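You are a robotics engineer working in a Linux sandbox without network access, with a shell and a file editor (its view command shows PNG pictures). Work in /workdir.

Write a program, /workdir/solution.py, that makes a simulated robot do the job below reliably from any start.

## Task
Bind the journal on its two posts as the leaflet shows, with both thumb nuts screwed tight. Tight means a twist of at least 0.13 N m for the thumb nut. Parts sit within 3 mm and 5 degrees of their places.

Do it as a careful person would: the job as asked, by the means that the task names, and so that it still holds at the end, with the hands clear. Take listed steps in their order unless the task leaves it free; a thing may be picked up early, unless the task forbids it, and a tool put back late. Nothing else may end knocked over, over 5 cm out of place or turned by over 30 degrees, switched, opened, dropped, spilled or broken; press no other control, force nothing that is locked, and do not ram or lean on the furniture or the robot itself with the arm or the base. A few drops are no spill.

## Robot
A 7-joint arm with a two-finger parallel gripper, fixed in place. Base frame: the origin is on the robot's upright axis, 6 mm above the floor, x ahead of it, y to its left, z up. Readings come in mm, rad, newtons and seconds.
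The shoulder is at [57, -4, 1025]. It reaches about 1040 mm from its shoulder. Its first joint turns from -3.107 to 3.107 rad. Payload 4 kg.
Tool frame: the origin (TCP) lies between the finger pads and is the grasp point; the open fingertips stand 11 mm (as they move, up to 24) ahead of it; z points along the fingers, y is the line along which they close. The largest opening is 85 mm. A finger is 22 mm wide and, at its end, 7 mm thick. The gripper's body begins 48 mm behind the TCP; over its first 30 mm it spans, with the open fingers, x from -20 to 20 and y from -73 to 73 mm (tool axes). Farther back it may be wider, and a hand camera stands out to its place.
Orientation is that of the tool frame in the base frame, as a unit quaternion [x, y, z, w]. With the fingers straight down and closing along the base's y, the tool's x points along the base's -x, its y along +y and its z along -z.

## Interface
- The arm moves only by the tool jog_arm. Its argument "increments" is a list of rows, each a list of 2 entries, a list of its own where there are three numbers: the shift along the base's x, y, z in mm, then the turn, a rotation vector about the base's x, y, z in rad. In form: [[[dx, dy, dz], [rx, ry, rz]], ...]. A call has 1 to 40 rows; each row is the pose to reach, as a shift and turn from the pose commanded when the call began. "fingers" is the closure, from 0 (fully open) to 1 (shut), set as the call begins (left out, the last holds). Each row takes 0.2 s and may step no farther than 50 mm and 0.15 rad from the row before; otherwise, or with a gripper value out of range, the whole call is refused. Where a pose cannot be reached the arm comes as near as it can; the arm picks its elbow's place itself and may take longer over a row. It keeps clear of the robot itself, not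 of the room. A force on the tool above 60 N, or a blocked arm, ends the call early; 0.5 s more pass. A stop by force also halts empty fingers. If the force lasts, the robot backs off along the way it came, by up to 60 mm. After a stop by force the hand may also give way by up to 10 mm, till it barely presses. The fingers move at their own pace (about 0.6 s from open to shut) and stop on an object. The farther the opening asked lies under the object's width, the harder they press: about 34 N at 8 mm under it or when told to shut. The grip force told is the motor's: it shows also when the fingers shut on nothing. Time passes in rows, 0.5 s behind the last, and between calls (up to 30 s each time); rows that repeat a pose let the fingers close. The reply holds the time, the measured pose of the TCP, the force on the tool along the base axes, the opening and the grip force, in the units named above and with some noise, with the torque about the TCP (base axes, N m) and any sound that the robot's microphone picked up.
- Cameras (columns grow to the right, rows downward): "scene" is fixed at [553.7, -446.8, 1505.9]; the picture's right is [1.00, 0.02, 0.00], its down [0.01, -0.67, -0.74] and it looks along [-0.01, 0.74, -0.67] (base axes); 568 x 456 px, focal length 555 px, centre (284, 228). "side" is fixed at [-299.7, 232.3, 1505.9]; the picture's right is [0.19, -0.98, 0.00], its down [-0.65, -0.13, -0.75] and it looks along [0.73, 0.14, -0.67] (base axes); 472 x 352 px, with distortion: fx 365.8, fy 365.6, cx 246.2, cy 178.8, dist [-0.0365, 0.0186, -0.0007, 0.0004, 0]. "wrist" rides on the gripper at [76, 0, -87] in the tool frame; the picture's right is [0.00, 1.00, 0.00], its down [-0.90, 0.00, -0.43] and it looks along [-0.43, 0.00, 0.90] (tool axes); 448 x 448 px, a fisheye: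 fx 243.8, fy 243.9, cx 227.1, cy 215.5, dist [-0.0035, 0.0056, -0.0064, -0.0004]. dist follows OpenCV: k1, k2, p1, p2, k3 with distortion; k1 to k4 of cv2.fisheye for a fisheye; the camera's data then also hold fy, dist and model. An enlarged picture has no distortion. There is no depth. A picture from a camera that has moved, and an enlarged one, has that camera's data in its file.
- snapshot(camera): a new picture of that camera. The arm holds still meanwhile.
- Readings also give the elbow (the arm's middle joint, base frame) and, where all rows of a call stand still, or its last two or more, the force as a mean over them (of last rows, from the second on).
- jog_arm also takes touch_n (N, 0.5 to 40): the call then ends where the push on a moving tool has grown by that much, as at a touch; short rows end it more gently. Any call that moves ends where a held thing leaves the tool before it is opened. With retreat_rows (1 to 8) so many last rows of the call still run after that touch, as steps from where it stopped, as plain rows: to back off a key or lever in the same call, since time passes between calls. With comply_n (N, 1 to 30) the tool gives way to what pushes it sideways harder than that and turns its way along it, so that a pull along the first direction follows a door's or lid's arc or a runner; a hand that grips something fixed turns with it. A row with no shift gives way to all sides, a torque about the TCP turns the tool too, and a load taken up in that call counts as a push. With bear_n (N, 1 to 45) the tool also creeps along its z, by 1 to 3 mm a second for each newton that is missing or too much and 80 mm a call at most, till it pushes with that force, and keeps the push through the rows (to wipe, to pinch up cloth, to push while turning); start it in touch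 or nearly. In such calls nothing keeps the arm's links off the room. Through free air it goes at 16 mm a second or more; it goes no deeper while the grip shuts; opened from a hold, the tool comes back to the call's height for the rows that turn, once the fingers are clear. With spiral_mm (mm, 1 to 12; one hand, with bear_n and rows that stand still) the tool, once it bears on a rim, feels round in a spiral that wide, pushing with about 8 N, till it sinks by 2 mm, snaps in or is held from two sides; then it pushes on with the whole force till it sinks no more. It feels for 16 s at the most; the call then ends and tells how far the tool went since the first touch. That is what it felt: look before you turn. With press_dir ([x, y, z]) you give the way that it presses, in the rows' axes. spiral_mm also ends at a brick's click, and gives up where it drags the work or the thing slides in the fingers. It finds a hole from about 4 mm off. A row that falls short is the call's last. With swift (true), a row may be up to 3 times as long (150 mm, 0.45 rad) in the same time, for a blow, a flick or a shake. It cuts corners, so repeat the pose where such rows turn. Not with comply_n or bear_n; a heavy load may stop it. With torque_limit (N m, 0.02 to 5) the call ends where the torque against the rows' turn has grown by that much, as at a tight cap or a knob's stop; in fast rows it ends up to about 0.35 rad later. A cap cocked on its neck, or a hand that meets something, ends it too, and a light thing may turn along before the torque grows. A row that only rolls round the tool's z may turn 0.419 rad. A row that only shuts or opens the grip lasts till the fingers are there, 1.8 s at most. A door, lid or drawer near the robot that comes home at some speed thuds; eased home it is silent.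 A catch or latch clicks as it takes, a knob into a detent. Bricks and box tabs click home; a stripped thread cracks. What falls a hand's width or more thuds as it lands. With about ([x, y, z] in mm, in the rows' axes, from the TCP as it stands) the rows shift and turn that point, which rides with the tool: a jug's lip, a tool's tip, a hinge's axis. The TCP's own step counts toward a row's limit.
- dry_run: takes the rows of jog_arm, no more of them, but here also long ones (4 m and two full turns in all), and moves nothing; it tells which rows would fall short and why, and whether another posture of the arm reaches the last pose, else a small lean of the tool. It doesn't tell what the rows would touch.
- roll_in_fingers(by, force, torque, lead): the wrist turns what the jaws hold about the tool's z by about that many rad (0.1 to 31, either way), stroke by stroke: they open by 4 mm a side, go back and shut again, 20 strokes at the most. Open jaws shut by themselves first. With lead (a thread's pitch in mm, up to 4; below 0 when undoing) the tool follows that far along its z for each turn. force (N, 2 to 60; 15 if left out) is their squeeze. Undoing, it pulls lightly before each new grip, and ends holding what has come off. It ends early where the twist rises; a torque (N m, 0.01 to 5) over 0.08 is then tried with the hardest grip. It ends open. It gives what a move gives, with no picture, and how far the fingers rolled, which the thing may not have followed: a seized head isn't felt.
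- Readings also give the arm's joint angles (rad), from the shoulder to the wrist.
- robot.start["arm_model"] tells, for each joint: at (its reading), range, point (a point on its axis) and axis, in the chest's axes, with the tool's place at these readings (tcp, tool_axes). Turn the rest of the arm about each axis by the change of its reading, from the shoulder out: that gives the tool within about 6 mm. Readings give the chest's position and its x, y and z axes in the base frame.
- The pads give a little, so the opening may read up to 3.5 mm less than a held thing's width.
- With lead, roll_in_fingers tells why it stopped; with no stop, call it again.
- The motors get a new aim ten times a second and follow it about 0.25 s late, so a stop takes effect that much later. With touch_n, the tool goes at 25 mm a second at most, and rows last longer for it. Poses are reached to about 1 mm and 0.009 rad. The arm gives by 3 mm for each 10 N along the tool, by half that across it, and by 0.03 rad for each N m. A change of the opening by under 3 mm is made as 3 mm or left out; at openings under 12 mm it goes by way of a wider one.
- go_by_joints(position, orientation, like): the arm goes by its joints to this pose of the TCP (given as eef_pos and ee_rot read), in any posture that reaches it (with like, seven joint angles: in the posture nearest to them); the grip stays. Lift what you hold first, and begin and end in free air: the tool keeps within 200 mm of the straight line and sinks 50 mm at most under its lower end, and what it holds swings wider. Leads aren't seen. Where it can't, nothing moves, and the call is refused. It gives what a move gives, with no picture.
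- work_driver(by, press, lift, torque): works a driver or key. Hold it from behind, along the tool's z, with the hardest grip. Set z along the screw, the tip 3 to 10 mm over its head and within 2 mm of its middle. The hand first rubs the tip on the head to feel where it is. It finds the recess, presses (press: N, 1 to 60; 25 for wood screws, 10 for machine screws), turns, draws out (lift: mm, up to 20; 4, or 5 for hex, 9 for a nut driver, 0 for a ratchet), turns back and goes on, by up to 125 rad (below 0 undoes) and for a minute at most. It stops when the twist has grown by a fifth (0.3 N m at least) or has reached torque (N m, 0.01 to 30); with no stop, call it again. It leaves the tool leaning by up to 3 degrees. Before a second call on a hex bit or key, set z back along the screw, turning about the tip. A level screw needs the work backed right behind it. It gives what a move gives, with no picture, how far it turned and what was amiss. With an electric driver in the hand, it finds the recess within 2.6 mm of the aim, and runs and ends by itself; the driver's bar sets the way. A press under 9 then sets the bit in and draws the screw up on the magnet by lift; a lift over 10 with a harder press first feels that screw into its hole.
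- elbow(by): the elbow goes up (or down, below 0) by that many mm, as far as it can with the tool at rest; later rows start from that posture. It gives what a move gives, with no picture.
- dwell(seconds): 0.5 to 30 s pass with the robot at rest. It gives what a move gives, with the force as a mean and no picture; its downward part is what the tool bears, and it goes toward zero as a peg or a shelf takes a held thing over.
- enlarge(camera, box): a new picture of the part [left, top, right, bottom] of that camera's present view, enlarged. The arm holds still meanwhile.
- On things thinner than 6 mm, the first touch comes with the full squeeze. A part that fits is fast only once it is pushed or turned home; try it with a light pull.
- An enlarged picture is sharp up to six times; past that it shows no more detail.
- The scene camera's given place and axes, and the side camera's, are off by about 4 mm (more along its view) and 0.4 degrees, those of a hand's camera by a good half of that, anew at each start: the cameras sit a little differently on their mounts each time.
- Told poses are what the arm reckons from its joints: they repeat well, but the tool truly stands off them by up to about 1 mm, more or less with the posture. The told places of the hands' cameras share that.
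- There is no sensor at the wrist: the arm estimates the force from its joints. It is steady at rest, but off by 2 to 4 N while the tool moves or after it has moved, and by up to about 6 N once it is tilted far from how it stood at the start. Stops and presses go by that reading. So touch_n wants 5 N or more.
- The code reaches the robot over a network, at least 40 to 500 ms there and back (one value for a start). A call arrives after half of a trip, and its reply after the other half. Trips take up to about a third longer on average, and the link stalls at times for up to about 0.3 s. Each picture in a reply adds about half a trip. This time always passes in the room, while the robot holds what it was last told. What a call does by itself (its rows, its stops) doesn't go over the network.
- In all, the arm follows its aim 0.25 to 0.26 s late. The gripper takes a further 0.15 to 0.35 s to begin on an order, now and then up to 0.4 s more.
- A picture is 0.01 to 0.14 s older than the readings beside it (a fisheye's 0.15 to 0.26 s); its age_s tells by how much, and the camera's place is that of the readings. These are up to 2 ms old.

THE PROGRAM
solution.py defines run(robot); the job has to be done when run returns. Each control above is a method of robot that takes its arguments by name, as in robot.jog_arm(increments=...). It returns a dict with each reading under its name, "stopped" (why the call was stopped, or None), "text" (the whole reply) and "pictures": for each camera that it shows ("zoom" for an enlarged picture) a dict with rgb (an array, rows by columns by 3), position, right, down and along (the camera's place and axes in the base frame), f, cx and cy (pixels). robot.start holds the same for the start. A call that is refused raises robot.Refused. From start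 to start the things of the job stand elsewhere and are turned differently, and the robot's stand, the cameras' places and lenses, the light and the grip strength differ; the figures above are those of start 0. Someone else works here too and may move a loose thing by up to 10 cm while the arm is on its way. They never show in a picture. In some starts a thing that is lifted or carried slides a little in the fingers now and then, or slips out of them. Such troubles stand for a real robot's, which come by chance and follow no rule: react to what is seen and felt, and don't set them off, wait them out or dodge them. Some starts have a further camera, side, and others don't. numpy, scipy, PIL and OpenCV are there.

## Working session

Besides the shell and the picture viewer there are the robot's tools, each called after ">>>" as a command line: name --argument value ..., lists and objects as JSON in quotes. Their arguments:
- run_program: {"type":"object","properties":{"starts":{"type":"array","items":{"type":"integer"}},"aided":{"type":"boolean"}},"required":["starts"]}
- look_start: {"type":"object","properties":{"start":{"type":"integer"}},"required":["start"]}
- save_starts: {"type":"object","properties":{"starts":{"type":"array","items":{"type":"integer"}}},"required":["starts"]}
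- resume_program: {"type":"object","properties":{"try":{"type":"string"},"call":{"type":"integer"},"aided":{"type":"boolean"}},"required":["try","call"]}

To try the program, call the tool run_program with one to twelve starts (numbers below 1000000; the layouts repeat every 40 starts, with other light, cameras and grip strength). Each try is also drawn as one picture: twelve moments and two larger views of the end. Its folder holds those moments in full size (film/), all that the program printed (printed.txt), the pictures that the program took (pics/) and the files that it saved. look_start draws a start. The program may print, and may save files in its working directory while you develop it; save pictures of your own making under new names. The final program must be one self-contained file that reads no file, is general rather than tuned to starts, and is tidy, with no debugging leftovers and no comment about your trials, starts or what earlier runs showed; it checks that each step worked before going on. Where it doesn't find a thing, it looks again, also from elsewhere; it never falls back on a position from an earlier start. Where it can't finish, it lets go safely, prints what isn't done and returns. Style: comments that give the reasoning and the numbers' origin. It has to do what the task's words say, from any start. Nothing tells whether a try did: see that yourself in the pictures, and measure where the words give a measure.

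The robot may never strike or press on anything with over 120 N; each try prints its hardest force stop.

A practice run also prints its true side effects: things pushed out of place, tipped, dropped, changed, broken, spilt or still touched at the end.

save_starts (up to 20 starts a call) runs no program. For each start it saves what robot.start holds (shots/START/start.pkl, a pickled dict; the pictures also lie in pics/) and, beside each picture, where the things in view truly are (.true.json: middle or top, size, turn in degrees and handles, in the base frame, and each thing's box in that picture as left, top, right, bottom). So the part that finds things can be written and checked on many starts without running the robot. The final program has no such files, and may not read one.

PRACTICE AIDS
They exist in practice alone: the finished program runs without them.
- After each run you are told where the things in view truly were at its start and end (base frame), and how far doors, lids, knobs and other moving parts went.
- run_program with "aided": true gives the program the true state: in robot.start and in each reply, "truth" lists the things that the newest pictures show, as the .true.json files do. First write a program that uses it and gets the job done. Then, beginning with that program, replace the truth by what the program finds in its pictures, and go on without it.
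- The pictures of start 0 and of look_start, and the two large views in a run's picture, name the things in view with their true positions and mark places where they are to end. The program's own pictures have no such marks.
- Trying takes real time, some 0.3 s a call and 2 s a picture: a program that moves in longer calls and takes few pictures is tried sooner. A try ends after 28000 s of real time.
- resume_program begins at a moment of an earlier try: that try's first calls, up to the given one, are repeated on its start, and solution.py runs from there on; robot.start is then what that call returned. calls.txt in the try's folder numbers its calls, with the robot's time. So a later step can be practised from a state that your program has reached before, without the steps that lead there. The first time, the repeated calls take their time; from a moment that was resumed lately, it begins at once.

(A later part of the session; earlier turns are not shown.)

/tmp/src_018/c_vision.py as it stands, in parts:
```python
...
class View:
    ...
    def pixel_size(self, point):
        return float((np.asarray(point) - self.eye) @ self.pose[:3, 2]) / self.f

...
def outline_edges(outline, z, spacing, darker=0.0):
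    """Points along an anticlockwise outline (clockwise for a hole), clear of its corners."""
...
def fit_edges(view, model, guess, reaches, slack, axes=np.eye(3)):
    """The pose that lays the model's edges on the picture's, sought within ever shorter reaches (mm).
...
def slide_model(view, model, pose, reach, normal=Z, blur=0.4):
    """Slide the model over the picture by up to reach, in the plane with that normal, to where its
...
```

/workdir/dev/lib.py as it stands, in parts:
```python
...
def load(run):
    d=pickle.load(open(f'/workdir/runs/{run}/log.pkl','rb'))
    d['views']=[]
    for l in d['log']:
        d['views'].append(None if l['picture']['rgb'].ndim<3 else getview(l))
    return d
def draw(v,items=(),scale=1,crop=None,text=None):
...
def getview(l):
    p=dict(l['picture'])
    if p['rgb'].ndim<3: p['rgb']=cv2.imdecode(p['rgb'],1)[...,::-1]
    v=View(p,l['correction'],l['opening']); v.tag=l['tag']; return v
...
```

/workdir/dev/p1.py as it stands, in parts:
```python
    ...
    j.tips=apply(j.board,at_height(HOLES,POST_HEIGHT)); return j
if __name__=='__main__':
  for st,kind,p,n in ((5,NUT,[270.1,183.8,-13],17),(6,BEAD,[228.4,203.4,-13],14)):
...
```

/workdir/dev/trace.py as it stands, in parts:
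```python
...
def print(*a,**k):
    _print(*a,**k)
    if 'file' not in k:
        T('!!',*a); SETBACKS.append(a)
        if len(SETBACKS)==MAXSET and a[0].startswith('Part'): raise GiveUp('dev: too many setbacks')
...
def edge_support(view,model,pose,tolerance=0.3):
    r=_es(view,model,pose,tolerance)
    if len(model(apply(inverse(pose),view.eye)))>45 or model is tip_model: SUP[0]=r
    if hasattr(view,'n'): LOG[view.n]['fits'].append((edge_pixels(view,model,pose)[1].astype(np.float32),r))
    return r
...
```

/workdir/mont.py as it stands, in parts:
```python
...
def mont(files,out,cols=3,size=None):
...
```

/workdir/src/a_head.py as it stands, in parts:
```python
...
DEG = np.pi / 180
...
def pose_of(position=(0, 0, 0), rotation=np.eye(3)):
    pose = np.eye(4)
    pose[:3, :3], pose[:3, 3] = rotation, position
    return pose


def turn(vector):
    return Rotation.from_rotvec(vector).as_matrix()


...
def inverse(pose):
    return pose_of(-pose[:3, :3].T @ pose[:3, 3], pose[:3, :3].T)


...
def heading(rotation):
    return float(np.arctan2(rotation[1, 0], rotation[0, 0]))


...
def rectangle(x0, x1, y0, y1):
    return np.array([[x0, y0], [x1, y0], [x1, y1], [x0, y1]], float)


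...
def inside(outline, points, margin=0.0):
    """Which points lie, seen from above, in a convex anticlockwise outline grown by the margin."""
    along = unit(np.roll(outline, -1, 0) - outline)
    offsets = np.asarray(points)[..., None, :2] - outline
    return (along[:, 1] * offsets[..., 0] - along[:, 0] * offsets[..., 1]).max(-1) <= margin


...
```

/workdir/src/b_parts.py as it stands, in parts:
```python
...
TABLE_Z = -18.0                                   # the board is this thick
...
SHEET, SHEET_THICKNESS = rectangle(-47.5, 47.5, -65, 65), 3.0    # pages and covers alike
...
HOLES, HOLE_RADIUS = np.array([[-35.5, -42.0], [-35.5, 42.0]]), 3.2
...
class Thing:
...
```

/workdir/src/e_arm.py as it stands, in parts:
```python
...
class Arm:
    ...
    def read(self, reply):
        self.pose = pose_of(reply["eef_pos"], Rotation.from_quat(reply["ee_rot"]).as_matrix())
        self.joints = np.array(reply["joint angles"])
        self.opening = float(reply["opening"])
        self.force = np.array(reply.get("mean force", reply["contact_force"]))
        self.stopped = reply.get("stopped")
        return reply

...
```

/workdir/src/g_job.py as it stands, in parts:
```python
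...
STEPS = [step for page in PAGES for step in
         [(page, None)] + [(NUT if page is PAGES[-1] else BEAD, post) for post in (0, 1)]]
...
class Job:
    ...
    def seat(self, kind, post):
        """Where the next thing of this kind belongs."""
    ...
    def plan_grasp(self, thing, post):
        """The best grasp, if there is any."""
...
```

>>> run_program --starts '[81,83,85,88,90,92,96,99]'

```text
start 81: the program ran to its end; ended at 72 s after 27 calls; force stops 0; side effects: none; picture: runs/029_start81/film.png
truly, at the start (base frame, mm): teal journal page middle [771.0, 243.0, 752.0], turned -54.0 degrees; spacer bead middle [315.0, 400.0, 755.0], turned -162.0 degrees; spacer bead middle [219.0, 410.0, 737.0], turned 16.0 degrees; brown journal page middle [102.0, 597.0, 756.0], turned -23.0 degrees; spacer bead middle [460.0, 332.0, 755.0], turned -41.0 degrees; spacer bead middle [453.0, 231.0, 755.0], turned 20.0 degrees; yellow journal page middle [354.0, 629.0, 756.0], turned -42.0 degrees; spacer bead middle [699.0, 404.0, 755.0], turned 107.0 degrees; spacer bead middle [546.0, 325.0, 755.0], turned 127.0 degrees; pink journal page middle [624.0, 150.0, 756.0], turned 136.0 degrees; spacer bead middle [524.0, 409.0, 755.0], turned 136.0 degrees; spacer bead middle [274.0, 390.0, 755.0], turned -38.0 degrees; blue journal page middle [260.0, 719.0, 756.0], turned -43.0 degrees; spacer bead middle [423.0, 307.0, 755.0], turned 103.0 degrees; spacer bead middle [517.0, 366.0, 755.0], turned -134.0 degrees; front cover middle [248.0, 518.0, 756.0], turned -46.0 degrees
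truly, at the end (base frame, mm): teal journal page middle [771.0, 243.0, 752.0], turned -54.0 degrees; spacer bead middle [315.0, 400.0, 755.0], turned -162.0 degrees; spacer bead middle [219.0, 410.0, 737.0], turned 16.0 degrees; brown journal page middle [102.0, 597.0, 756.0], turned -23.0 degrees; spacer bead middle [460.0, 332.0, 755.0], turned -41.0 degrees; spacer bead middle [453.0, 231.0, 755.0], turned 20.0 degrees; yellow journal page middle [354.0, 629.0, 756.0], turned -42.0 degrees; spacer bead middle [699.0, 404.0, 755.0], turned 107.0 degrees; spacer bead middle [546.0, 325.0, 755.0], turned 127.0 degrees; pink journal page middle [624.0, 150.0, 756.0], turned 136.0 degrees; spacer bead middle [524.0, 409.0, 755.0], turned 136.0 degrees; spacer bead middle [274.0, 390.0, 755.0], turned -38.0 degrees; blue journal page middle [260.0, 719.0, 756.0], turned -43.0 degrees; spacer bead middle [423.0, 307.0, 755.0], turned 103.0 degrees; spacer bead middle [517.0, 366.0, 755.0], turned -134.0 degrees; front cover middle [248.0, 518.0, 756.0], turned -46.0 degrees

start 83: the program ran to its end; ended at 66 s after 29 calls; force stops 0; side effects: none; picture: runs/029_start83/film.png
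truly, at the start (base frame, mm): teal journal page middle [712.0, 245.0, 757.0], turned -32.0 degrees; spacer bead middle [273.0, 419.0, 755.0], turned 9.0 degrees; spacer bead middle [393.0, 268.0, 755.0], turned -149.0 degrees; brown journal page middle [42.0, 640.0, 757.0], turned 130.0 degrees; spacer bead middle [359.0, 233.0, 737.0], turned -56.0 degrees; spacer bead middle [509.0, 236.0, 755.0], turned 20.0 degrees; yellow journal page middle [329.0, 641.0, 757.0], turned -46.0 degrees; spacer bead middle [577.0, 315.0, 755.0], turned 24.0 degrees; spacer bead middle [250.0, 445.0, 755.0], turned 58.0 degrees; pink journal page middle [577.0, 106.0, 754.0], turned -146.0 degrees; spacer bead middle [481.0, 408.0, 755.0], turned 132.0 degrees; spacer bead middle [644.0, 361.0, 755.0], turned 87.0 degrees; blue journal page middle [242.0, 738.0, 757.0], turned -47.0 degrees; spacer bead middle [475.0, 335.0, 755.0], turned -51.0 degrees; spacer bead middle [534.0, 455.0, 755.0], turned 132.0 degrees; front cover middle [171.0, 516.0, 756.0], turned -133.0 degrees
truly, at the end (base frame, mm): teal journal page middle [712.0, 245.0, 757.0], turned -32.0 degrees; spacer bead middle [273.0, 419.0, 755.0], turned 9.0 degrees; spacer bead middle [393.0, 268.0, 755.0], turned -149.0 degrees; brown journal page middle [42.0, 640.0, 757.0], turned 130.0 degrees; spacer bead middle [359.0, 233.0, 737.0], turned -56.0 degrees; spacer bead middle [509.0, 236.0, 755.0], turned 20.0 degrees; yellow journal page middle [329.0, 641.0, 757.0], turned -46.0 degrees; spacer bead middle [577.0, 315.0, 755.0], turned 24.0 degrees; spacer bead middle [250.0, 445.0, 755.0], turned 58.0 degrees; pink journal page middle [577.0, 106.0, 754.0], turned -146.0 degrees; spacer bead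 middle [481.0, 408.0, 755.0], turned 132.0 degrees; spacer bead middle [644.0, 361.0, 755.0], turned 87.0 degrees; blue journal page middle [242.0, 738.0, 757.0], turned -47.0 degrees; spacer bead middle [475.0, 335.0, 755.0], turned -51.0 degrees; spacer bead middle [534.0, 455.0, 755.0], turned 132.0 degrees; front cover middle [171.0, 516.0, 756.0], turned -133.0 degrees

start 85: the program ran to its end; ended at 76 s after 27 calls; force stops 0; side effects: none; picture: runs/029_start85/film.png
truly, at the start (base frame, mm): teal journal page middle [732.0, 190.0, 763.0], turned 36.0 degrees; spacer bead middle [385.0, 238.0, 761.0], turned 176.0 degrees; spacer bead middle [506.0, 124.0, 761.0], turned -144.0 degrees; brown journal page middle [157.0, 580.0, 763.0], turned -51.0 degrees; spacer bead middle [437.0, 149.0, 761.0], turned 45.0 degrees; spacer bead middle [420.0, 187.0, 761.0], turned -96.0 degrees; yellow journal page middle [404.0, 542.0, 763.0], turned -47.0 degrees; spacer bead middle [291.0, 325.0, 761.0], turned 91.0 degrees; spacer bead middle [549.0, 154.0, 761.0], turned -75.0 degrees; pink journal page middle [616.0, 65.0, 763.0], turned 133.0 degrees; spacer bead middle [534.0, 288.0, 761.0], turned -20.0 degrees; spacer bead middle [572.0, 233.0, 761.0], turned 61.0 degrees; blue journal page middle [318.0, 639.0, 763.0], turned -48.0 degrees; spacer bead middle [546.0, 199.0, 761.0], turned -11.0 degrees; spacer bead middle [607.0, 354.0, 761.0], turned 131.0 degrees; front cover middle [259.0, 470.0, 762.0], turned -115.0 degrees
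truly, at the end (base frame, mm): teal journal page middle [732.0, 190.0, 763.0], turned 36.0 degrees; spacer bead middle [385.0, 238.0, 761.0], turned 176.0 degrees; spacer bead middle [506.0, 124.0, 761.0], turned -144.0 degrees; brown journal page middle [157.0, 580.0, 763.0], turned -51.0 degrees; spacer bead middle [437.0, 149.0, 761.0], turned 45.0 degrees; spacer bead middle [420.0, 187.0, 761.0], turned -96.0 degrees; yellow journal page middle [404.0, 542.0, 763.0], turned -47.0 degrees; spacer bead middle [291.0, 325.0, 761.0], turned 91.0 degrees; spacer bead middle [549.0, 154.0, 761.0], turned -75.0 degrees; pink journal page middle [616.0, 65.0, 763.0], turned 133.0 degrees; spacer bead middle [534.0, 288.0, 761.0], turned -20.0 degrees; spacer bead middle [572.0, 233.0, 761.0], turned 61.0 degrees; blue journal page middle [318.0, 639.0, 763.0], turned -48.0 degrees; spacer bead middle [546.0, 199.0, 761.0], turned -11.0 degrees; spacer bead middle [607.0, 354.0, 761.0], turned 131.0 degrees; front cover middle [259.0, 470.0, 762.0], turned -115.0 degrees

start 88: the program ran to its end; ended at 71 s after 28 calls; force stops 0; side effects: none; picture: runs/029_start88/film.png
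truly, at the start (base frame, mm): teal journal page middle [608.0, -305.0, 759.0], turned -32.0 degrees; spacer bead middle [277.0, 75.0, 740.0], turned -57.0 degrees; spacer bead middle [387.0, -57.0, 758.0], turned 31.0 degrees; brown journal page middle [328.0, 412.0, 759.0], turned 53.0 degrees; spacer bead middle [493.0, -160.0, 758.0], turned 145.0 degrees; spacer bead middle [318.0, -26.0, 758.0], turned 101.0 degrees; yellow journal page middle [532.0, 234.0, 759.0], turned -83.0 degrees; spacer bead middle [345.0, -122.0, 758.0], turned -94.0 degrees; spacer bead middle [611.0, -157.0, 758.0], turned 120.0 degrees; pink journal page middle [400.0, -280.0, 759.0], turned -52.0 degrees; spacer bead middle [486.0, -54.0, 758.0], turned 64.0 degrees; spacer bead middle [482.0, -107.0, 758.0], turned 35.0 degrees; blue journal page middle [520.0, 363.0, 759.0], turned -84.0 degrees; spacer bead middle [306.0, -74.0, 740.0], turned 136.0 degrees; spacer bead middle [583.0, -38.0, 758.0], turned 95.0 degrees; front cover middle [322.0, 209.0, 759.0], turned 176.0 degrees
truly, at the end (base frame, mm): teal journal page middle [608.0, -305.0, 759.0], turned -32.0 degrees; spacer bead middle [277.0, 75.0, 740.0], turned -57.0 degrees; spacer bead middle [387.0, -57.0, 758.0], turned 31.0 degrees; brown journal page middle [328.0, 412.0, 759.0], turned 53.0 degrees; spacer bead middle [493.0, -160.0, 758.0], turned 145.0 degrees; spacer bead middle [318.0, -26.0, 758.0], turned 101.0 degrees; yellow journal page middle [532.0, 234.0, 759.0], turned -83.0 degrees; spacer bead middle [345.0, -122.0, 758.0], turned -94.0 degrees; spacer bead middle [611.0, -157.0, 758.0], turned 120.0 degrees; pink journal page middle [400.0, -280.0, 759.0], turned -52.0 degrees; spacer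 bead middle [486.0, -54.0, 758.0], turned 64.0 degrees; spacer bead middle [482.0, -107.0, 758.0], turned 35.0 degrees; blue journal page middle [520.0, 363.0, 759.0], turned -84.0 degrees; spacer bead middle [306.0, -74.0, 740.0], turned 136.0 degrees; spacer bead middle [583.0, -38.0, 758.0], turned 95.0 degrees; front cover middle [322.0, 209.0, 759.0], turned 176.0 degrees

start 90: the program ran to its end; ended at 71 s after 27 calls; force stops 0; side effects: none; picture: runs/029_start90/film.png
truly, at the start (base frame, mm): teal journal page middle [850.0, 138.0, 768.0], turned -40.0 degrees; spacer bead middle [527.0, 144.0, 766.0], turned 99.0 degrees; spacer bead middle [789.0, 196.0, 766.0], turned 61.0 degrees; brown journal page middle [237.0, 436.0, 768.0], turned -138.0 degrees; spacer bead middle [469.0, 157.0, 748.0], turned 128.0 degrees; spacer bead middle [606.0, 154.0, 766.0], turned 151.0 degrees; yellow journal page middle [501.0, 476.0, 768.0], turned -44.0 degrees; spacer bead middle [496.0, 120.0, 748.0], turned 103.0 degrees; spacer bead middle [683.0, 129.0, 766.0], turned 134.0 degrees; pink journal page middle [707.0, 8.0, 768.0], turned 99.0 degrees; spacer bead middle [663.0, 250.0, 766.0], turned 134.0 degrees; spacer bead middle [698.0, 214.0, 766.0], turned 134.0 degrees; blue journal page middle [411.0, 569.0, 768.0], turned -45.0 degrees; spacer bead middle [718.0, 155.0, 766.0], turned -131.0 degrees; spacer bead middle [714.0, 298.0, 766.0], turned 134.0 degrees; front cover middle [421.0, 351.0, 767.0], turned -142.0 degrees
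truly, at the end (base frame, mm): teal journal page middle [850.0, 138.0, 768.0], turned -40.0 degrees; spacer bead middle [527.0, 144.0, 766.0], turned 99.0 degrees; spacer bead middle [789.0, 196.0, 766.0], turned 61.0 degrees; brown journal page middle [237.0, 436.0, 768.0], turned -138.0 degrees; spacer bead middle [469.0, 157.0, 748.0], turned 128.0 degrees; spacer bead middle [606.0, 154.0, 766.0], turned 151.0 degrees; yellow journal page middle [501.0, 476.0, 768.0], turned -44.0 degrees; spacer bead middle [496.0, 120.0, 748.0], turned 103.0 degrees; spacer bead middle [683.0, 129.0, 766.0], turned 134.0 degrees; pink journal page middle [707.0, 8.0, 768.0], turned 99.0 degrees; spacer bead middle [663.0, 250.0, 766.0], turned 134.0 degrees; spacer bead middle [698.0, 214.0, 766.0], turned 134.0 degrees; blue journal page middle [411.0, 569.0, 768.0], turned -45.0 degrees; spacer bead middle [718.0, 155.0, 766.0], turned -131.0 degrees; spacer bead middle [714.0, 298.0, 766.0], turned 134.0 degrees; front cover middle [421.0, 351.0, 767.0], turned -142.0 degrees

start 92: the program ran to its end; ended at 70 s after 27 calls; force stops 0; side effects: none; picture: runs/029_start92/film.png
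truly, at the start (base frame, mm): teal journal page middle [821.0, 222.0, 753.0], turned -113.0 degrees; spacer bead middle [700.0, 317.0, 754.0], turned 152.0 degrees; spacer bead middle [532.0, 341.0, 754.0], turned 130.0 degrees; brown journal page middle [145.0, 665.0, 753.0], turned 29.0 degrees; spacer bead middle [574.0, 193.0, 754.0], turned -88.0 degrees; spacer bead middle [611.0, 216.0, 754.0], turned 175.0 degrees; yellow journal page middle [411.0, 609.0, 756.0], turned -44.0 degrees; spacer bead middle [585.0, 313.0, 754.0], turned -16.0 degrees; spacer bead middle [435.0, 304.0, 754.0], turned -177.0 degrees; pink journal page middle [680.0, 97.0, 754.0], turned -42.0 degrees; spacer bead middle [570.0, 381.0, 754.0], turned 134.0 degrees; spacer bead middle [520.0, 174.0, 754.0], turned 62.0 degrees; blue journal page middle [321.0, 703.0, 756.0], turned -45.0 degrees; spacer bead middle [761.0, 374.0, 736.0], turned -141.0 degrees; spacer bead middle [620.0, 429.0, 754.0], turned 134.0 degrees; front cover middle [321.0, 378.0, 755.0], turned -130.0 degrees
truly, at the end (base frame, mm): teal journal page middle [821.0, 222.0, 753.0], turned -113.0 degrees; spacer bead middle [700.0, 317.0, 754.0], turned 152.0 degrees; spacer bead middle [532.0, 341.0, 754.0], turned 130.0 degrees; brown journal page middle [145.0, 665.0, 753.0], turned 29.0 degrees; spacer bead middle [574.0, 193.0, 754.0], turned -88.0 degrees; spacer bead middle [611.0, 216.0, 754.0], turned 175.0 degrees; yellow journal page middle [411.0, 609.0, 756.0], turned -44.0 degrees; spacer bead middle [585.0, 313.0, 754.0], turned -16.0 degrees; spacer bead middle [435.0, 304.0, 754.0], turned -177.0 degrees; pink journal page middle [680.0, 97.0, 754.0], turned -42.0 degrees; spacer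 bead middle [570.0, 381.0, 754.0], turned 134.0 degrees; spacer bead middle [520.0, 174.0, 754.0], turned 62.0 degrees; blue journal page middle [321.0, 703.0, 756.0], turned -45.0 degrees; spacer bead middle [761.0, 374.0, 736.0], turned -141.0 degrees; spacer bead middle [620.0, 429.0, 754.0], turned 134.0 degrees; front cover middle [321.0, 378.0, 755.0], turned -130.0 degrees

start 96: the program ran to its end; ended at 70 s after 28 calls; force stops 0; side effects: none; picture: runs/029_start96/film.png
truly, at the start (base frame, mm): teal journal page middle [757.0, 84.0, 758.0], turned 136.0 degrees; spacer bead middle [546.0, 187.0, 759.0], turned -165.0 degrees; spacer bead middle [511.0, 109.0, 759.0], turned 87.0 degrees; brown journal page middle [138.0, 466.0, 760.0], turned 50.0 degrees; spacer bead middle [447.0, 136.0, 759.0], turned -20.0 degrees; spacer bead middle [307.0, 205.0, 759.0], turned 107.0 degrees; yellow journal page middle [366.0, 483.0, 760.0], turned -47.0 degrees; spacer bead middle [407.0, 94.0, 759.0], turned -156.0 degrees; spacer bead middle [459.0, 31.0, 759.0], turned 140.0 degrees; pink journal page middle [586.0, 22.0, 760.0], turned -132.0 degrees; spacer bead middle [510.0, 204.0, 759.0], turned 144.0 degrees; spacer bead middle [375.0, 194.0, 759.0], turned 46.0 degrees; blue journal page middle [281.0, 581.0, 760.0], turned -48.0 degrees; spacer bead middle [360.0, 131.0, 759.0], turned 159.0 degrees; spacer bead middle [538.0, 238.0, 759.0], turned -112.0 degrees; front cover middle [250.0, 382.0, 760.0], turned -51.0 degrees
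truly, at the end (base frame, mm): teal journal page middle [757.0, 84.0, 758.0], turned 136.0 degrees; spacer bead middle [546.0, 187.0, 759.0], turned -165.0 degrees; spacer bead middle [511.0, 109.0, 759.0], turned 87.0 degrees; brown journal page middle [138.0, 466.0, 760.0], turned 50.0 degrees; spacer bead middle [447.0, 136.0, 759.0], turned -20.0 degrees; spacer bead middle [307.0, 205.0, 759.0], turned 107.0 degrees; yellow journal page middle [366.0, 483.0, 760.0], turned -47.0 degrees; spacer bead middle [407.0, 94.0, 759.0], turned -156.0 degrees; spacer bead middle [459.0, 31.0, 759.0], turned 140.0 degrees; pink journal page middle [586.0, 22.0, 760.0], turned -132.0 degrees; spacer bead middle [510.0, 204.0, 759.0], turned 144.0 degrees; spacer bead middle [375.0, 194.0, 759.0], turned 46.0 degrees; blue journal page middle [281.0, 581.0, 760.0], turned -48.0 degrees; spacer bead middle [360.0, 131.0, 759.0], turned 159.0 degrees; spacer bead middle [538.0, 238.0, 759.0], turned -112.0 degrees; front cover middle [250.0, 382.0, 760.0], turned -51.0 degrees

start 99: the program ran to its end; ended at 73 s after 28 calls; force stops 0; side effects: none; picture: runs/029_start99/film.png
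truly, at the start (base frame, mm): teal journal page middle [592.0, -348.0, 765.0], turned -71.0 degrees; spacer bead middle [346.0, 55.0, 764.0], turned -167.0 degrees; spacer bead middle [316.0, -65.0, 764.0], turned 100.0 degrees; brown journal page middle [316.0, 378.0, 764.0], turned 159.0 degrees; spacer bead middle [280.0, 28.0, 746.0], turned -51.0 degrees; spacer bead middle [327.0, 18.0, 764.0], turned 6.0 degrees; yellow journal page middle [523.0, 171.0, 765.0], turned -86.0 degrees; spacer bead middle [335.0, -29.0, 764.0], turned -79.0 degrees; spacer bead middle [442.0, -185.0, 764.0], turned -91.0 degrees; pink journal page middle [387.0, -305.0, 765.0], turned -91.0 degrees; spacer bead middle [491.0, -106.0, 764.0], turned 92.0 degrees; spacer bead middle [655.0, -221.0, 746.0], turned 82.0 degrees; blue journal page middle [518.0, 300.0, 765.0], turned -87.0 degrees; spacer bead middle [527.0, -225.0, 764.0], turned 123.0 degrees; spacer bead middle [504.0, -138.0, 764.0], turned 110.0 degrees; front cover middle [342.0, 147.0, 765.0], turned 102.0 degrees
truly, at the end (base frame, mm): teal journal page middle [592.0, -348.0, 765.0], turned -71.0 degrees; spacer bead middle [346.0, 55.0, 764.0], turned -167.0 degrees; spacer bead middle [316.0, -65.0, 764.0], turned 100.0 degrees; brown journal page middle [316.0, 378.0, 764.0], turned 159.0 degrees; spacer bead middle [280.0, 28.0, 746.0], turned -51.0 degrees; spacer bead middle [327.0, 18.0, 764.0], turned 6.0 degrees; yellow journal page middle [523.0, 171.0, 765.0], turned -86.0 degrees; spacer bead middle [335.0, -29.0, 764.0], turned -79.0 degrees; spacer bead middle [442.0, -185.0, 764.0], turned -91.0 degrees; pink journal page middle [387.0, -305.0, 765.0], turned -91.0 degrees; spacer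 bead middle [491.0, -106.0, 764.0], turned 92.0 degrees; spacer bead middle [655.0, -221.0, 746.0], turned 82.0 degrees; blue journal page middle [518.0, 300.0, 765.0], turned -87.0 degrees; spacer bead middle [527.0, -225.0, 764.0], turned 123.0 degrees; spacer bead middle [504.0, -138.0, 764.0], turned 110.0 degrees; front cover middle [342.0, 147.0, 765.0], turned 102.0 degrees
```

```bash
cd /workdir && python3 - <<'E'
from dev.lib import *
ims=[]
for st in (81,85,88,96):
    d=load(f'029_start{st}')
    for l in d['log']:
        if 'leaf' in l['tag']: ims.append(draw(getview(l),text=f"{st} {l['tag']}"))
mont.mont(ims,'/tmp/a.png',6,240)
E
```

```text
(no output)
```

View /tmp/a.png

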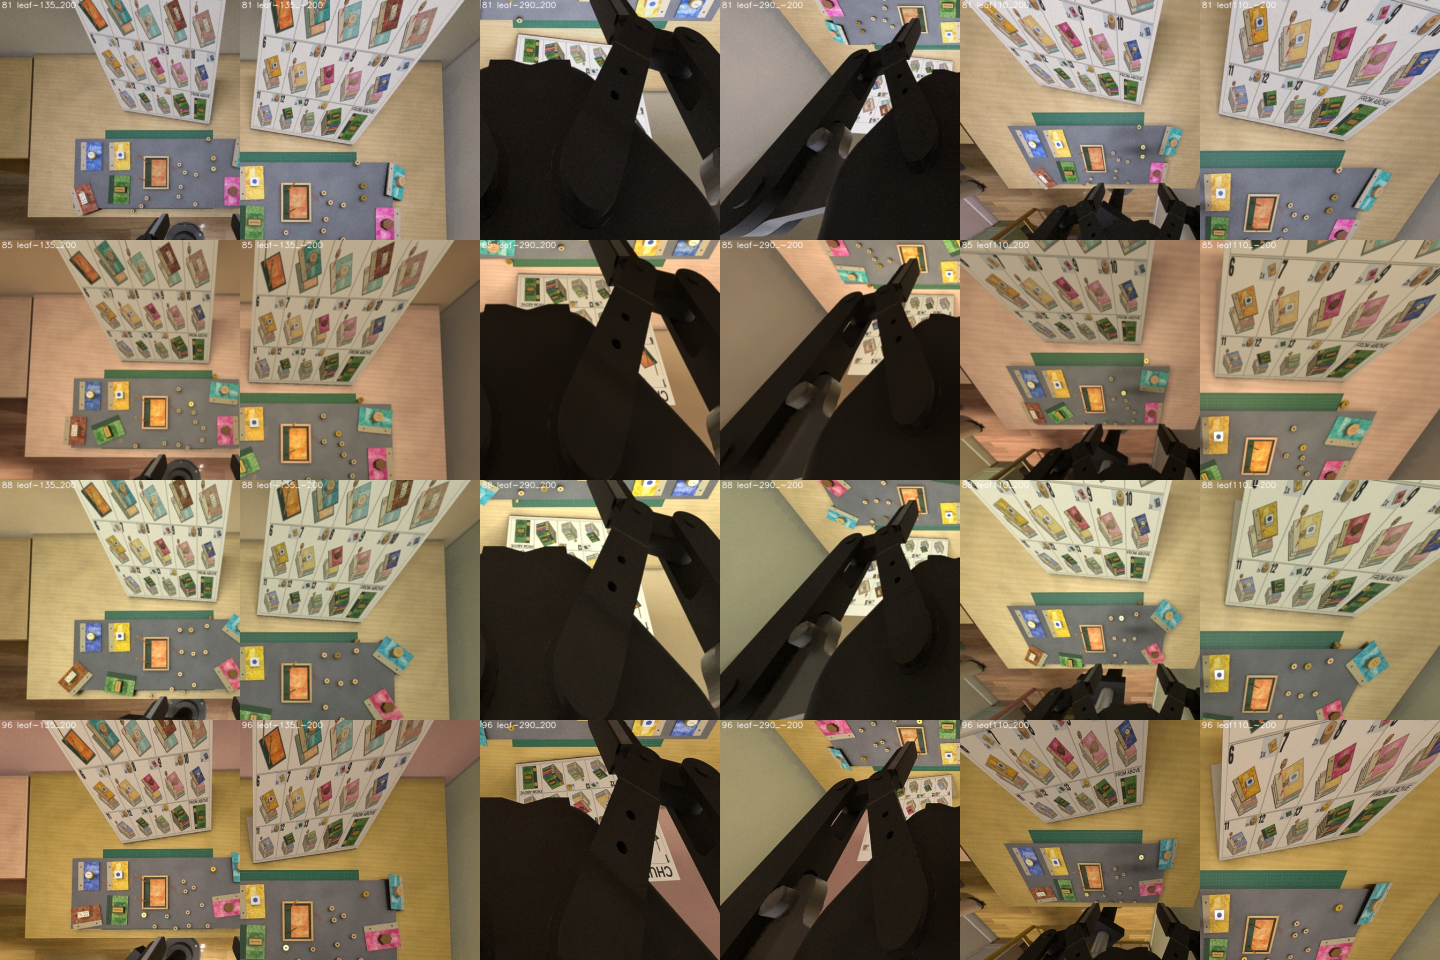

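```bash
cd /workdir && cat > dev/leaf.py <<'E'
from dev.lib import *
def mk(W,slope,z0=0):
    out=rectangle(-W/2,W/2,0,300)
    e=outline_edges(out,0,6); e=e[e[:,1]<150]
    R=turn(X*slope*DEG)
    rows=np.c_[e[:,:3]@R.T+[0,0,z0],e[:,3:6]@R.T,e[:,6]]
    return lambda eye: rows
def search(v,B,model):
    trials=[slide_model(v,model,B@pose_of([55,275,TABLE_Z],turn(Z*yaw*DEG)),70,blur=3) for yaw in range(-14,15,2)]
    best=[]
    for s,p in sorted(trials,key=lambda t:-t[0])[:4]:
        p=slide_model(v,model,p,20,blur=3)[1]
        p=fit_edges(v,model,p,(8,5,3),(9,9,0.1,0.005,0.005,0.2))
        best.append((edge_support(v,model,p,2),p))
    return max(best,key=lambda t:t[0])
if __name__=='__main__':
  V=[]
  for st in (81,83,85,88,90,92,96,99):
    d=load(f'029_start{st}')
    V+=[(st,l['tag'],getview(l),d['B']) for l in d['log'] if 'leaf' in l['tag'] and '290' not in l['tag']]
  for W in (410,420,430):
    for slope in (60,65,70,75):
        m=mk(W,slope); print(W,slope,np.mean([search(v,B,m)[0] for _,_,v,B in V[::3]]).round(2))
E
python3 -m dev.leaf
```

```text
410 60 0.89
410 65 0.86
410 70 0.83
410 75 0.84
420 60 0.93
420 65 0.92
420 70 0.83
420 75 0.82
430 60 0.95
430 65 0.9
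430 70 0.81
430 75 0.8
```

```bash
cd /workdir && cat > /tmp/l2.py <<'E'
from dev.leaf import *
V=[]
for st in (81,83,85,88,90,92,96,99):
    d=load(f'029_start{st}')
    V+=[(st,l['tag'],getview(l),d['B']) for l in d['log'] if 'leaf' in l['tag'] and '290' not in l['tag']]
for W in (422,426,430):
    for slope in (56,58,60,62):
        m=mk(W,slope); print(W,slope,np.mean([edge_support(v,m,search(v,B,m)[1],0.8) for _,_,v,B in V[::3]]).round(3))
m=mk(426,60); ims=[]
for st,tag,v,B in V:
    s,p=search(v,B,m); q=inverse(B)@p; print(st,tag,round(s,2),q[:2,3].round(),round(heading(q)/DEG,1),round(v.pixel_size(p[:3,3]),1))
    ims.append(draw(v,[(m,p)]))
mont.mont(ims[::4]+ims[3::4],'/tmp/a.png',4,330)
E
python3 - < /tmp/l2.py
```

```text
422 56 0.926
422 58 0.946
422 60 0.948
422 62 0.961
426 56 0.923
426 58 0.942
426 60 0.971
426 62 0.966
430 56 0.903
430 58 0.954
430 60 0.954
430 62 0.954
81 leaf-135_200 1.0 [ 33. 277.] -9.3 2.6
81 leaf-135_-200 1.0 [ 39. 279.] -9.3 2.2
81 leaf110_200 1.0 [ 33. 276.] -9.2 2.3
81 leaf110_-200 1.0 [ 39. 275.] -9.3 1.7
83 leaf-135_200 0.96 [ 42. 283.] 12.1 2.6
83 leaf-135_-200 0.98 [ 49. 282.] 12.5 2.2
83 leaf110_200 0.97 [ 42. 281.] 12.5 2.2
83 leaf110_-200 0.95 [ 49. 281.] 12.3 1.7
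85 leaf-135_200 0.96 [ 30. 256.] -1.3 2.6
85 leaf-135_-200 0.97 [ 35. 256.] -1.6 2.2
85 leaf110_200 0.75 [ 27. 214.] 0.1 2.4
85 leaf110_-200 0.97 [ 36. 253.] -1.5 1.7
88 leaf-135_200 1.0 [ 61. 271.] -4.1 2.6
88 leaf-135_-200 1.0 [ 65. 269.] -3.9 2.2
88 leaf110_200 1.0 [ 61. 268.] -4.0 2.3
88 leaf110_-200 1.0 [ 66. 267.] -4.1 1.7
90 leaf-135_200 1.0 [ 33. 256.] -0.3 2.6
90 leaf-135_-200 1.0 [ 39. 257.] -0.6 2.2
90 leaf110_200 1.0 [ 33. 252.] -0.3 1.7
90 leaf110_-200 1.0 [ 38. 254.] -0.4 1.7
92 leaf-135_200 1.0 [  7. 260.] -2.1 2.6
92 leaf-135_-200 1.0 [ 14. 257.] -2.0 2.2
92 leaf110_200 1.0 [  7. 257.] -2.0 2.3
92 leaf110_-200 1.0 [ 13. 256.] -2.1 1.8
96 leaf-135_200 1.0 [ 41. 274.] 8.6 2.5
96 leaf-135_-200 1.0 [ 48. 275.] 8.3 2.2
96 leaf110_200 1.0 [ 42. 271.] 8.4 2.3
96 leaf110_-200 1.0 [ 47. 270.] 8.4 1.7
99 leaf-135_200 0.79 [-20. 216.] 0.0 2.5
99 leaf-135_-200 0.73 [ 37. 215.] -0.4 2.2
99 leaf110_200 0.75 [ -3. 216.] 0.1 2.4
99 leaf110_-200 0.74 [ 32. 215.] -0.1 1.8
```

View /tmp/a.png

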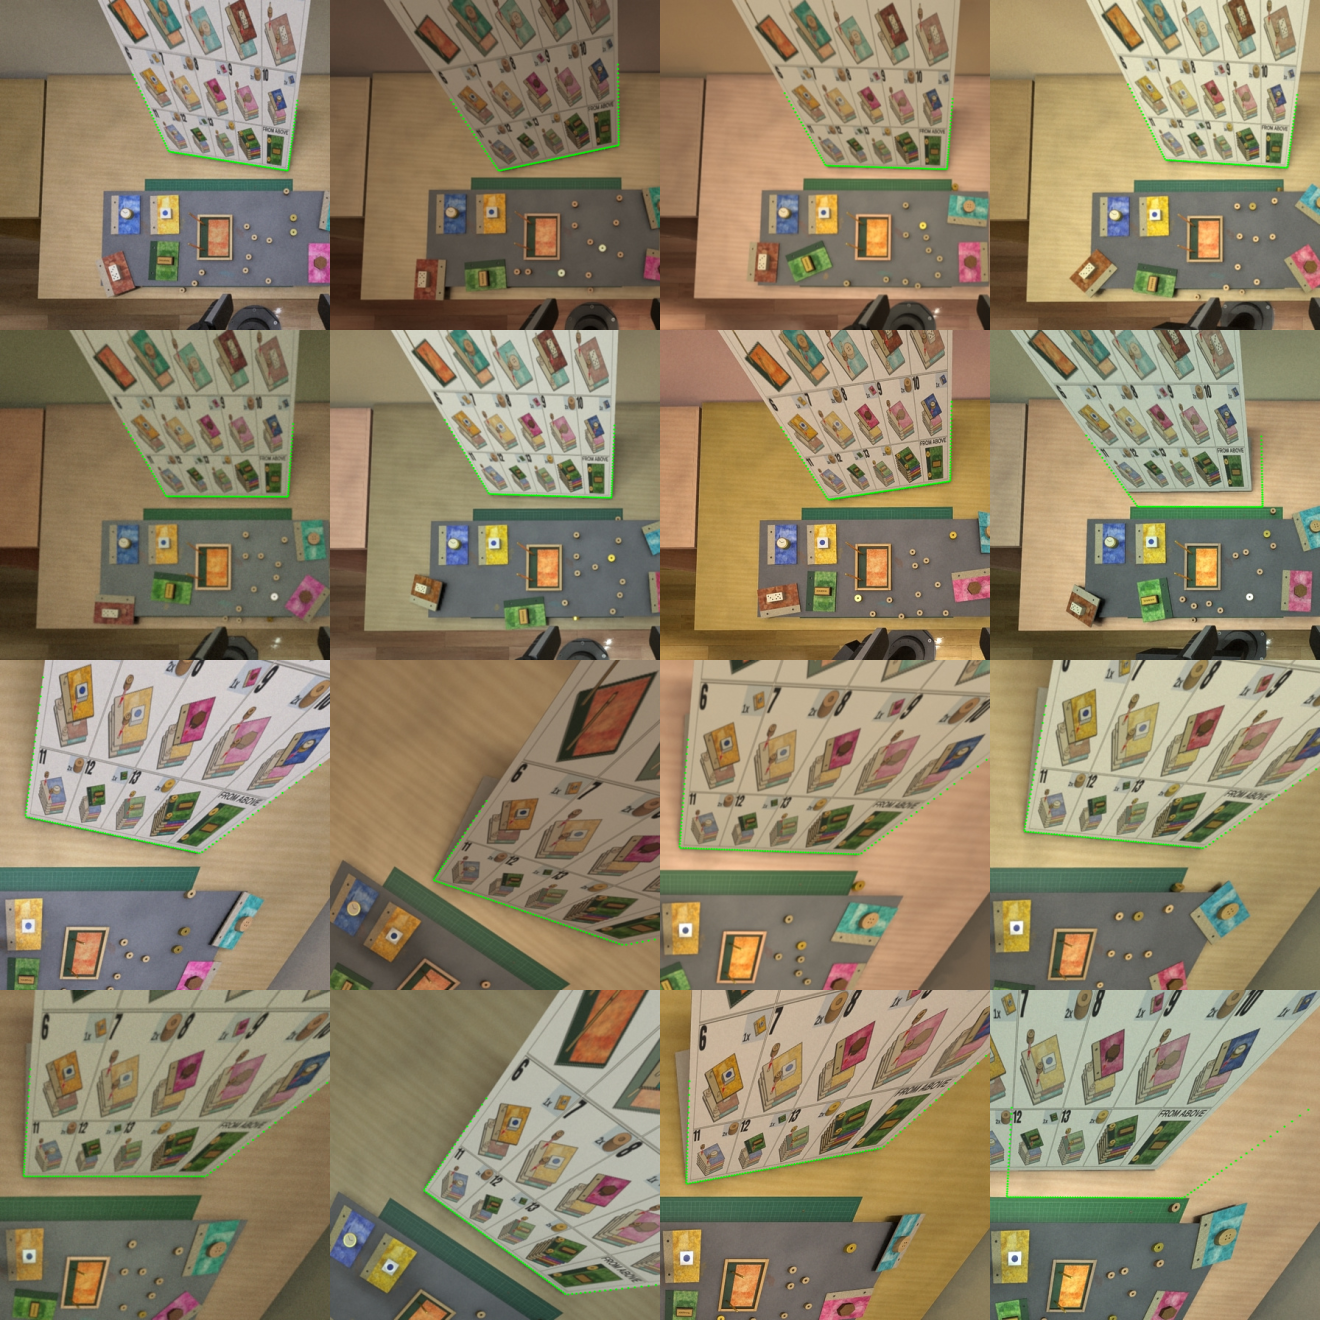

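```bash
cd /workdir && cat > dev/p5.py <<'E'
from dev.p1 import *
import sys
from multiprocessing import Pool
def f(a):
    n,x,y=a
    j=job(4,'028_start44')
    for k,post in STEPS[:n]: j.bound.append(Thing(k,j.seat(k,post)))
    k,post=STEPS[n]
    z=(inverse(j.board)@j.seat(k,post))[2,3]
    dist=np.linalg.norm(HOLES-[x,y],axis=1)
    page=[t for t in j.bound if isinstance(t.kind,Page)][-1].kind
    if dist.min()<k.radius+2.4 or (post==1 and dist[0]<2*k.radius) or inside(page.ornament,np.array([x,y]),k.radius) or (n<3 and not inside(SHEET,np.array([x,y]),-k.radius+3)): return ' '
    th=Thing(k,j.board@pose_of([x,y,z])); j.loose=[th]
    g=j.plan_grasp(th,post)
    return '#' if g is None else '.' if g.direct else 'o'
if __name__=='__main__':
  xs=np.arange(-45,46,4); ys=np.arange(63,-64,-4)
  with Pool(8) as p:
    maps=[np.array(p.map(f,[(n,x,y) for y in ys for x in xs])).reshape(len(ys),-1) for n in map(int,sys.argv[1:])]
  for r in range(len(ys)): print('  |  '.join(''.join(m[r]) for m in maps))
E
nproc; time OMP_NUM_THREADS=1 timeout 550 python3 -m dev.p5 2 5 11
```

```text
2
                         |  .......................  |  .......................
 #####################   |  .......................  |  .......................
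 ##############...####   |  .......................  |  .......................
     ######........###   |  .    ..................  |  .    ..................
     ##.............##   |       ..................  |       ..................
      ...............#   |        .................  |        .................
      ................   |        .......#.........  |        .................
     .................   |  .    .......o###o......  |  .    ..................
 # #..................   |  .. ......           ...  |  .. ........... ........
 ###.........   o.....   |  .........           ...  |  ............     ......
 ###.......        ...   |  .........           ...  |  ...........        ....
 ###......          ..   |  .........           ...  |  .........           ...
 ###.....           ..   |  .........           ...  |  ........              .
 ###....             .   |  .........           ...  |  ........              .
 ooo....             .   |  .........           ...  |  ........              .
 ooo.ooo                 |  .........           ...  |  ........              .
 ooo.o.o                 |  .........           ...  |  ........              .
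 ###...o             .   |  .........           ...  |  ........              .
 ###....             .   |  .....#...           ...  |  ........              .
 ###....             .   |  .....#ooo           ...  |  ........              .
 ###.....           ..   |  ....##ooo           ...  |  ........             ..
 ###......         ...   |  ....##ooo           ...  |  ..........         ....
 #  ........      ....   |  ..  #o#oo           ...  |  ..  .......       .....
      ................   |        #o.           ...  |        .......   .......
       ...............   |         oo           ...  |         ................
       ...............   |         ...ooooo#.......  |         ................
       ...............   |         o.ooo...........  |         ................
       #............##   |         oo..............  |         ................
       ###..........##   |         ................  |         ................
      #######.....####   |        .................  |        .................
     #################   |  .    ..................  |  .    ..................
                         |  .......................  |  .......................
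real	3m7.192s
user	5m50.195s
sys	0m18.227s
```

```bash
cd /workdir && python3 - <<'E'
import glob,re
n=0
for f in sorted(glob.glob('runs/02[138]_*/trace.txt')):
    L=open(f).read().split('\n')
    for i,l in enumerate(L):
        if l.startswith('find_tips') and 'off' not in l and not L[i-1].startswith('pick'):
            print(f[5:17],'|',L[i-2][:130],'|',re.sub(r'\| moment.*?\|','',L[i-1])[:170])
E
```

```text
021_start0/t |   call 277 jog_arm {'touch_n': 8.0} eef_pos: [467.9, 333.1, 857.3] | contact_force: [-1.9, -1.3, -0.3] | moment: [0.05, -0.27, 0.0 | measure_load[c278 v141 0.0s] [ 0.52 -0.02 19.67] sk1.4 sup0.89 part [-35.2 -40.7  85.2] y15 t1.5 F[-1.9 -1.3 -0.3]
021_start3/t |   call 389 jog_arm {'touch_n': 8.0} eef_pos: [394.9, 518.9, 854.5] | contact_force: [-0.7, -1.1, 1.5] | moment: [0.06, -0.05, 0.1] | measure_load[c390 v199 0.0s] [-0.19 -0.27 19.46] sk0.7 sup0.87 part [-35.2  44.2  85. ] y30 t0.5 F[-0.7 -1.1  1.5]
021_start3/t | measure_load[c537 v277 0.0s] [-0.97 -0.34 21.01] sk1.1 sup0.78 part [-36.3  44.3  75.8] y30 t0.6 F[ 0.7  0.4 -0.5] | find_tips[c538 v278 0.0s] True [-36.16  43.64] sup0.78 off [  0.38   0.64 -10.  ]
023_start22/ | measure_load[c294 v152 0.0s] [-0.61  0.87 20.75] sk0.8 sup0.84 part [-34.6 -41.2  75.7] y15 t0.5 F[ 1.3 -1.7 -0.5] | find_tips[c295 v153 0.0s] True [-34.7  -41.67] sup0.83 off [  0.42  -0.38 -10.  ]
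023_start22/ | measure_load[c400 v203 0.0s] [-0.45  0.76 20.23] sk0.9 sup0.80 part [-34.4 -41.3  75.8] y30 t0.5 F[ 0.7 -0.7 -0.5] | find_tips[c401 v204 0.0s] True [-34.82 -41.1 ] sup0.72 off [ -0.14  -0.53 -10.  ]
023_start22/ |   call 467 jog_arm {'touch_n': 8.0} eef_pos: [452.7, -83.9, 861.3] | contact_force: [-0.8, -2.3, 1.6] | moment: [0.01, 0.12, 0.0]  | measure_load[c468 v235 0.0s] [-7.73 -6.87 24.42] sk0.2 sup0.76 part [ 0.8  1.9 82.9] y-1 t0.5 F[-0.8 -2.3  1.6]
023_start9/t |   call 206 jog_arm {'touch_n': 8.0} eef_pos: [637.5, 28.3, 857.9] | contact_force: [-0.3, 0.8, 1.1] | moment: [-0.17, 0.1, 0.03] | | measure_load[c207 v108 0.0s] [-0.01 -0.42 20.11] sk1.5 sup0.90 part [-35.6  43.3  85. ] y15 t0.3 F[-0.3  0.8  1.1]
028_start44/ | measure_load[c801 v638 0.0s] [-0.01  0.09 20.44] sk1.2 sup0.79 part [-35.2  41.7  70.6] y15 t0.0 F[-0.6  2.7  0.9] |   call 802 jog_arm {'touch_n': 8.0} eef_pos: [510.0, 449.0, 802.7] | contact_force: [-0.5, 2.5, 2.7]  opening: 17.1 | stopped in row 7: TOUCH
028_start44/ | measure_load[c1087 v867 0.0s] [ 2.89 -0.1  21.08] sk0.3 sup0.82 part [-36.7  39.7  70.7] y-0 t0.2 F[0.5 3.3 0.4] |   call 1088 jog_arm {'touch_n': 8.0} eef_pos: [506.3, 445.6, 813.6] | contact_force: [0.6, 2.5, 1.9]  opening: 17.1 | stopped in row 6: TOUCH
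028_start44/ | measure_load[c1098 v872 0.0s] [ 2.45 -0.18 21.  ] sk1.6 sup0.80 part [-36.9  39.4  70.7] y-0 t0.2 F[-0.1  1.   1.2] |   call 1099 jog_arm {'touch_n': 8.0} eef_pos: [505.9, 445.8, 813.3] | contact_force: [0.1, 1.4, 1.9]  opening: 17.1 | stopped in row 6: TOUCH
028_start44/ | measure_load[c1113 v879 0.0s] [ 2.95 -0.04 20.37] sk4.2 sup0.82 part [-37.6  40.7  70.5] y-0 t0.5 F[0.  3.1 2.4] |   call 1114 jog_arm {'touch_n': 8.0} eef_pos: [505.2, 445.9, 812.8] | contact_force: [0.8, 2.5, 1.6]  opening: 17.1 | stopped in row 6: TOUCH
028_start44/ | measure_load[c1381 v1095 0.0s] [-0.31 -0.08 20.7 ] sk1.4 sup0.79 part [-37.2  40.   71.1] y15 t0.3 F[1.6 2.1 0.9] |   call 1382 jog_arm {'touch_n': 8.0} eef_pos: [507.1, 449.2, 813.5] | contact_force: [1.0, 3.0, 1.9]  opening: 17.5 | stopped in row 7: TOUCH
028_start44/ | measure_load[c1393 v1100 0.1s] [ 0.26 -0.01 20.5 ] sk2.7 sup0.41 part [-36.7  39.2  71.5] y15 t0.9 F[0.7 1.7 1.8] |   call 1394 jog_arm {'touch_n': 8.0} eef_pos: [506.8, 448.0, 812.7] | contact_force: [1.0, 2.4, 4.7]  opening: 17.5 | stopped in row 6: TOUCH
028_start44/ | measure_load[c1404 v1105 0.0s] [-0.06  0.11 20.52] sk5.0 sup0.86 part [-36.3  39.4  71.4] y15 t0.2 F[ 0.7  1.5 -0.2] |   call 1405 jog_arm {'touch_n': 8.0} eef_pos: [505.8, 447.6, 812.8] | contact_force: [1.9, 2.0, 2.9]  opening: 17.5 | stopped in row 6: TOUCH
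028_start44/ | measure_load[c1696 v1333 0.0s] [ 0.45  0.07 20.95] sk1.3 sup0.75 part [-37.6  39.9  71. ] y15 t0.3 F[0.1 1.2 1.6] |   call 1697 jog_arm {'touch_n': 8.0} eef_pos: [507.2, 448.5, 813.0] | contact_force: [-0.1, 0.9, 4.0]  opening: 17.5 | stopped in row 6: TOUCH
028_start44/ | measure_load[c1707 v1338 0.0s] [ 0.19 -0.09 21.03] sk5.5 sup0.81 part [-37.   39.4  71.5] y15 t0.2 F[-1.   1.2  2.6] |   call 1708 jog_arm {'touch_n': 8.0} eef_pos: [506.3, 447.3, 812.3] | contact_force: [1.3, 1.4, 1.1]  opening: 17.1 | stopped in row 7: TOUCH
028_start54/ |   call 225 jog_arm {'touch_n': 8.0} eef_pos: [509.0, -90.9, 862.7] | contact_force: [-0.5, 0.4, 0.1] | moment: [-0.07, -0.04, -0.0 | measure_load[c226 v118 0.0s] [ 0.29  0.44 20.42] sk0.5 sup0.88 part [-36.2  43.4  84.6] y15 t0.3 F[-0.5  0.4  0.1]
028_start62/ |   call 719 jog_arm {'touch_n': 8.0} eef_pos: [456.3, -85.3, 862.3] | contact_force: [1.1, -0.3, -0.2] | moment: [0.15, 0.13, 0.02] | measure_load[c720 v385 0.0s] [-10.09  -5.95  24.59] sk4.7 sup0.78 part [-0.7  2.2 85.3] y-0 t0.2 F[ 1.1 -0.3 -0.2]
```

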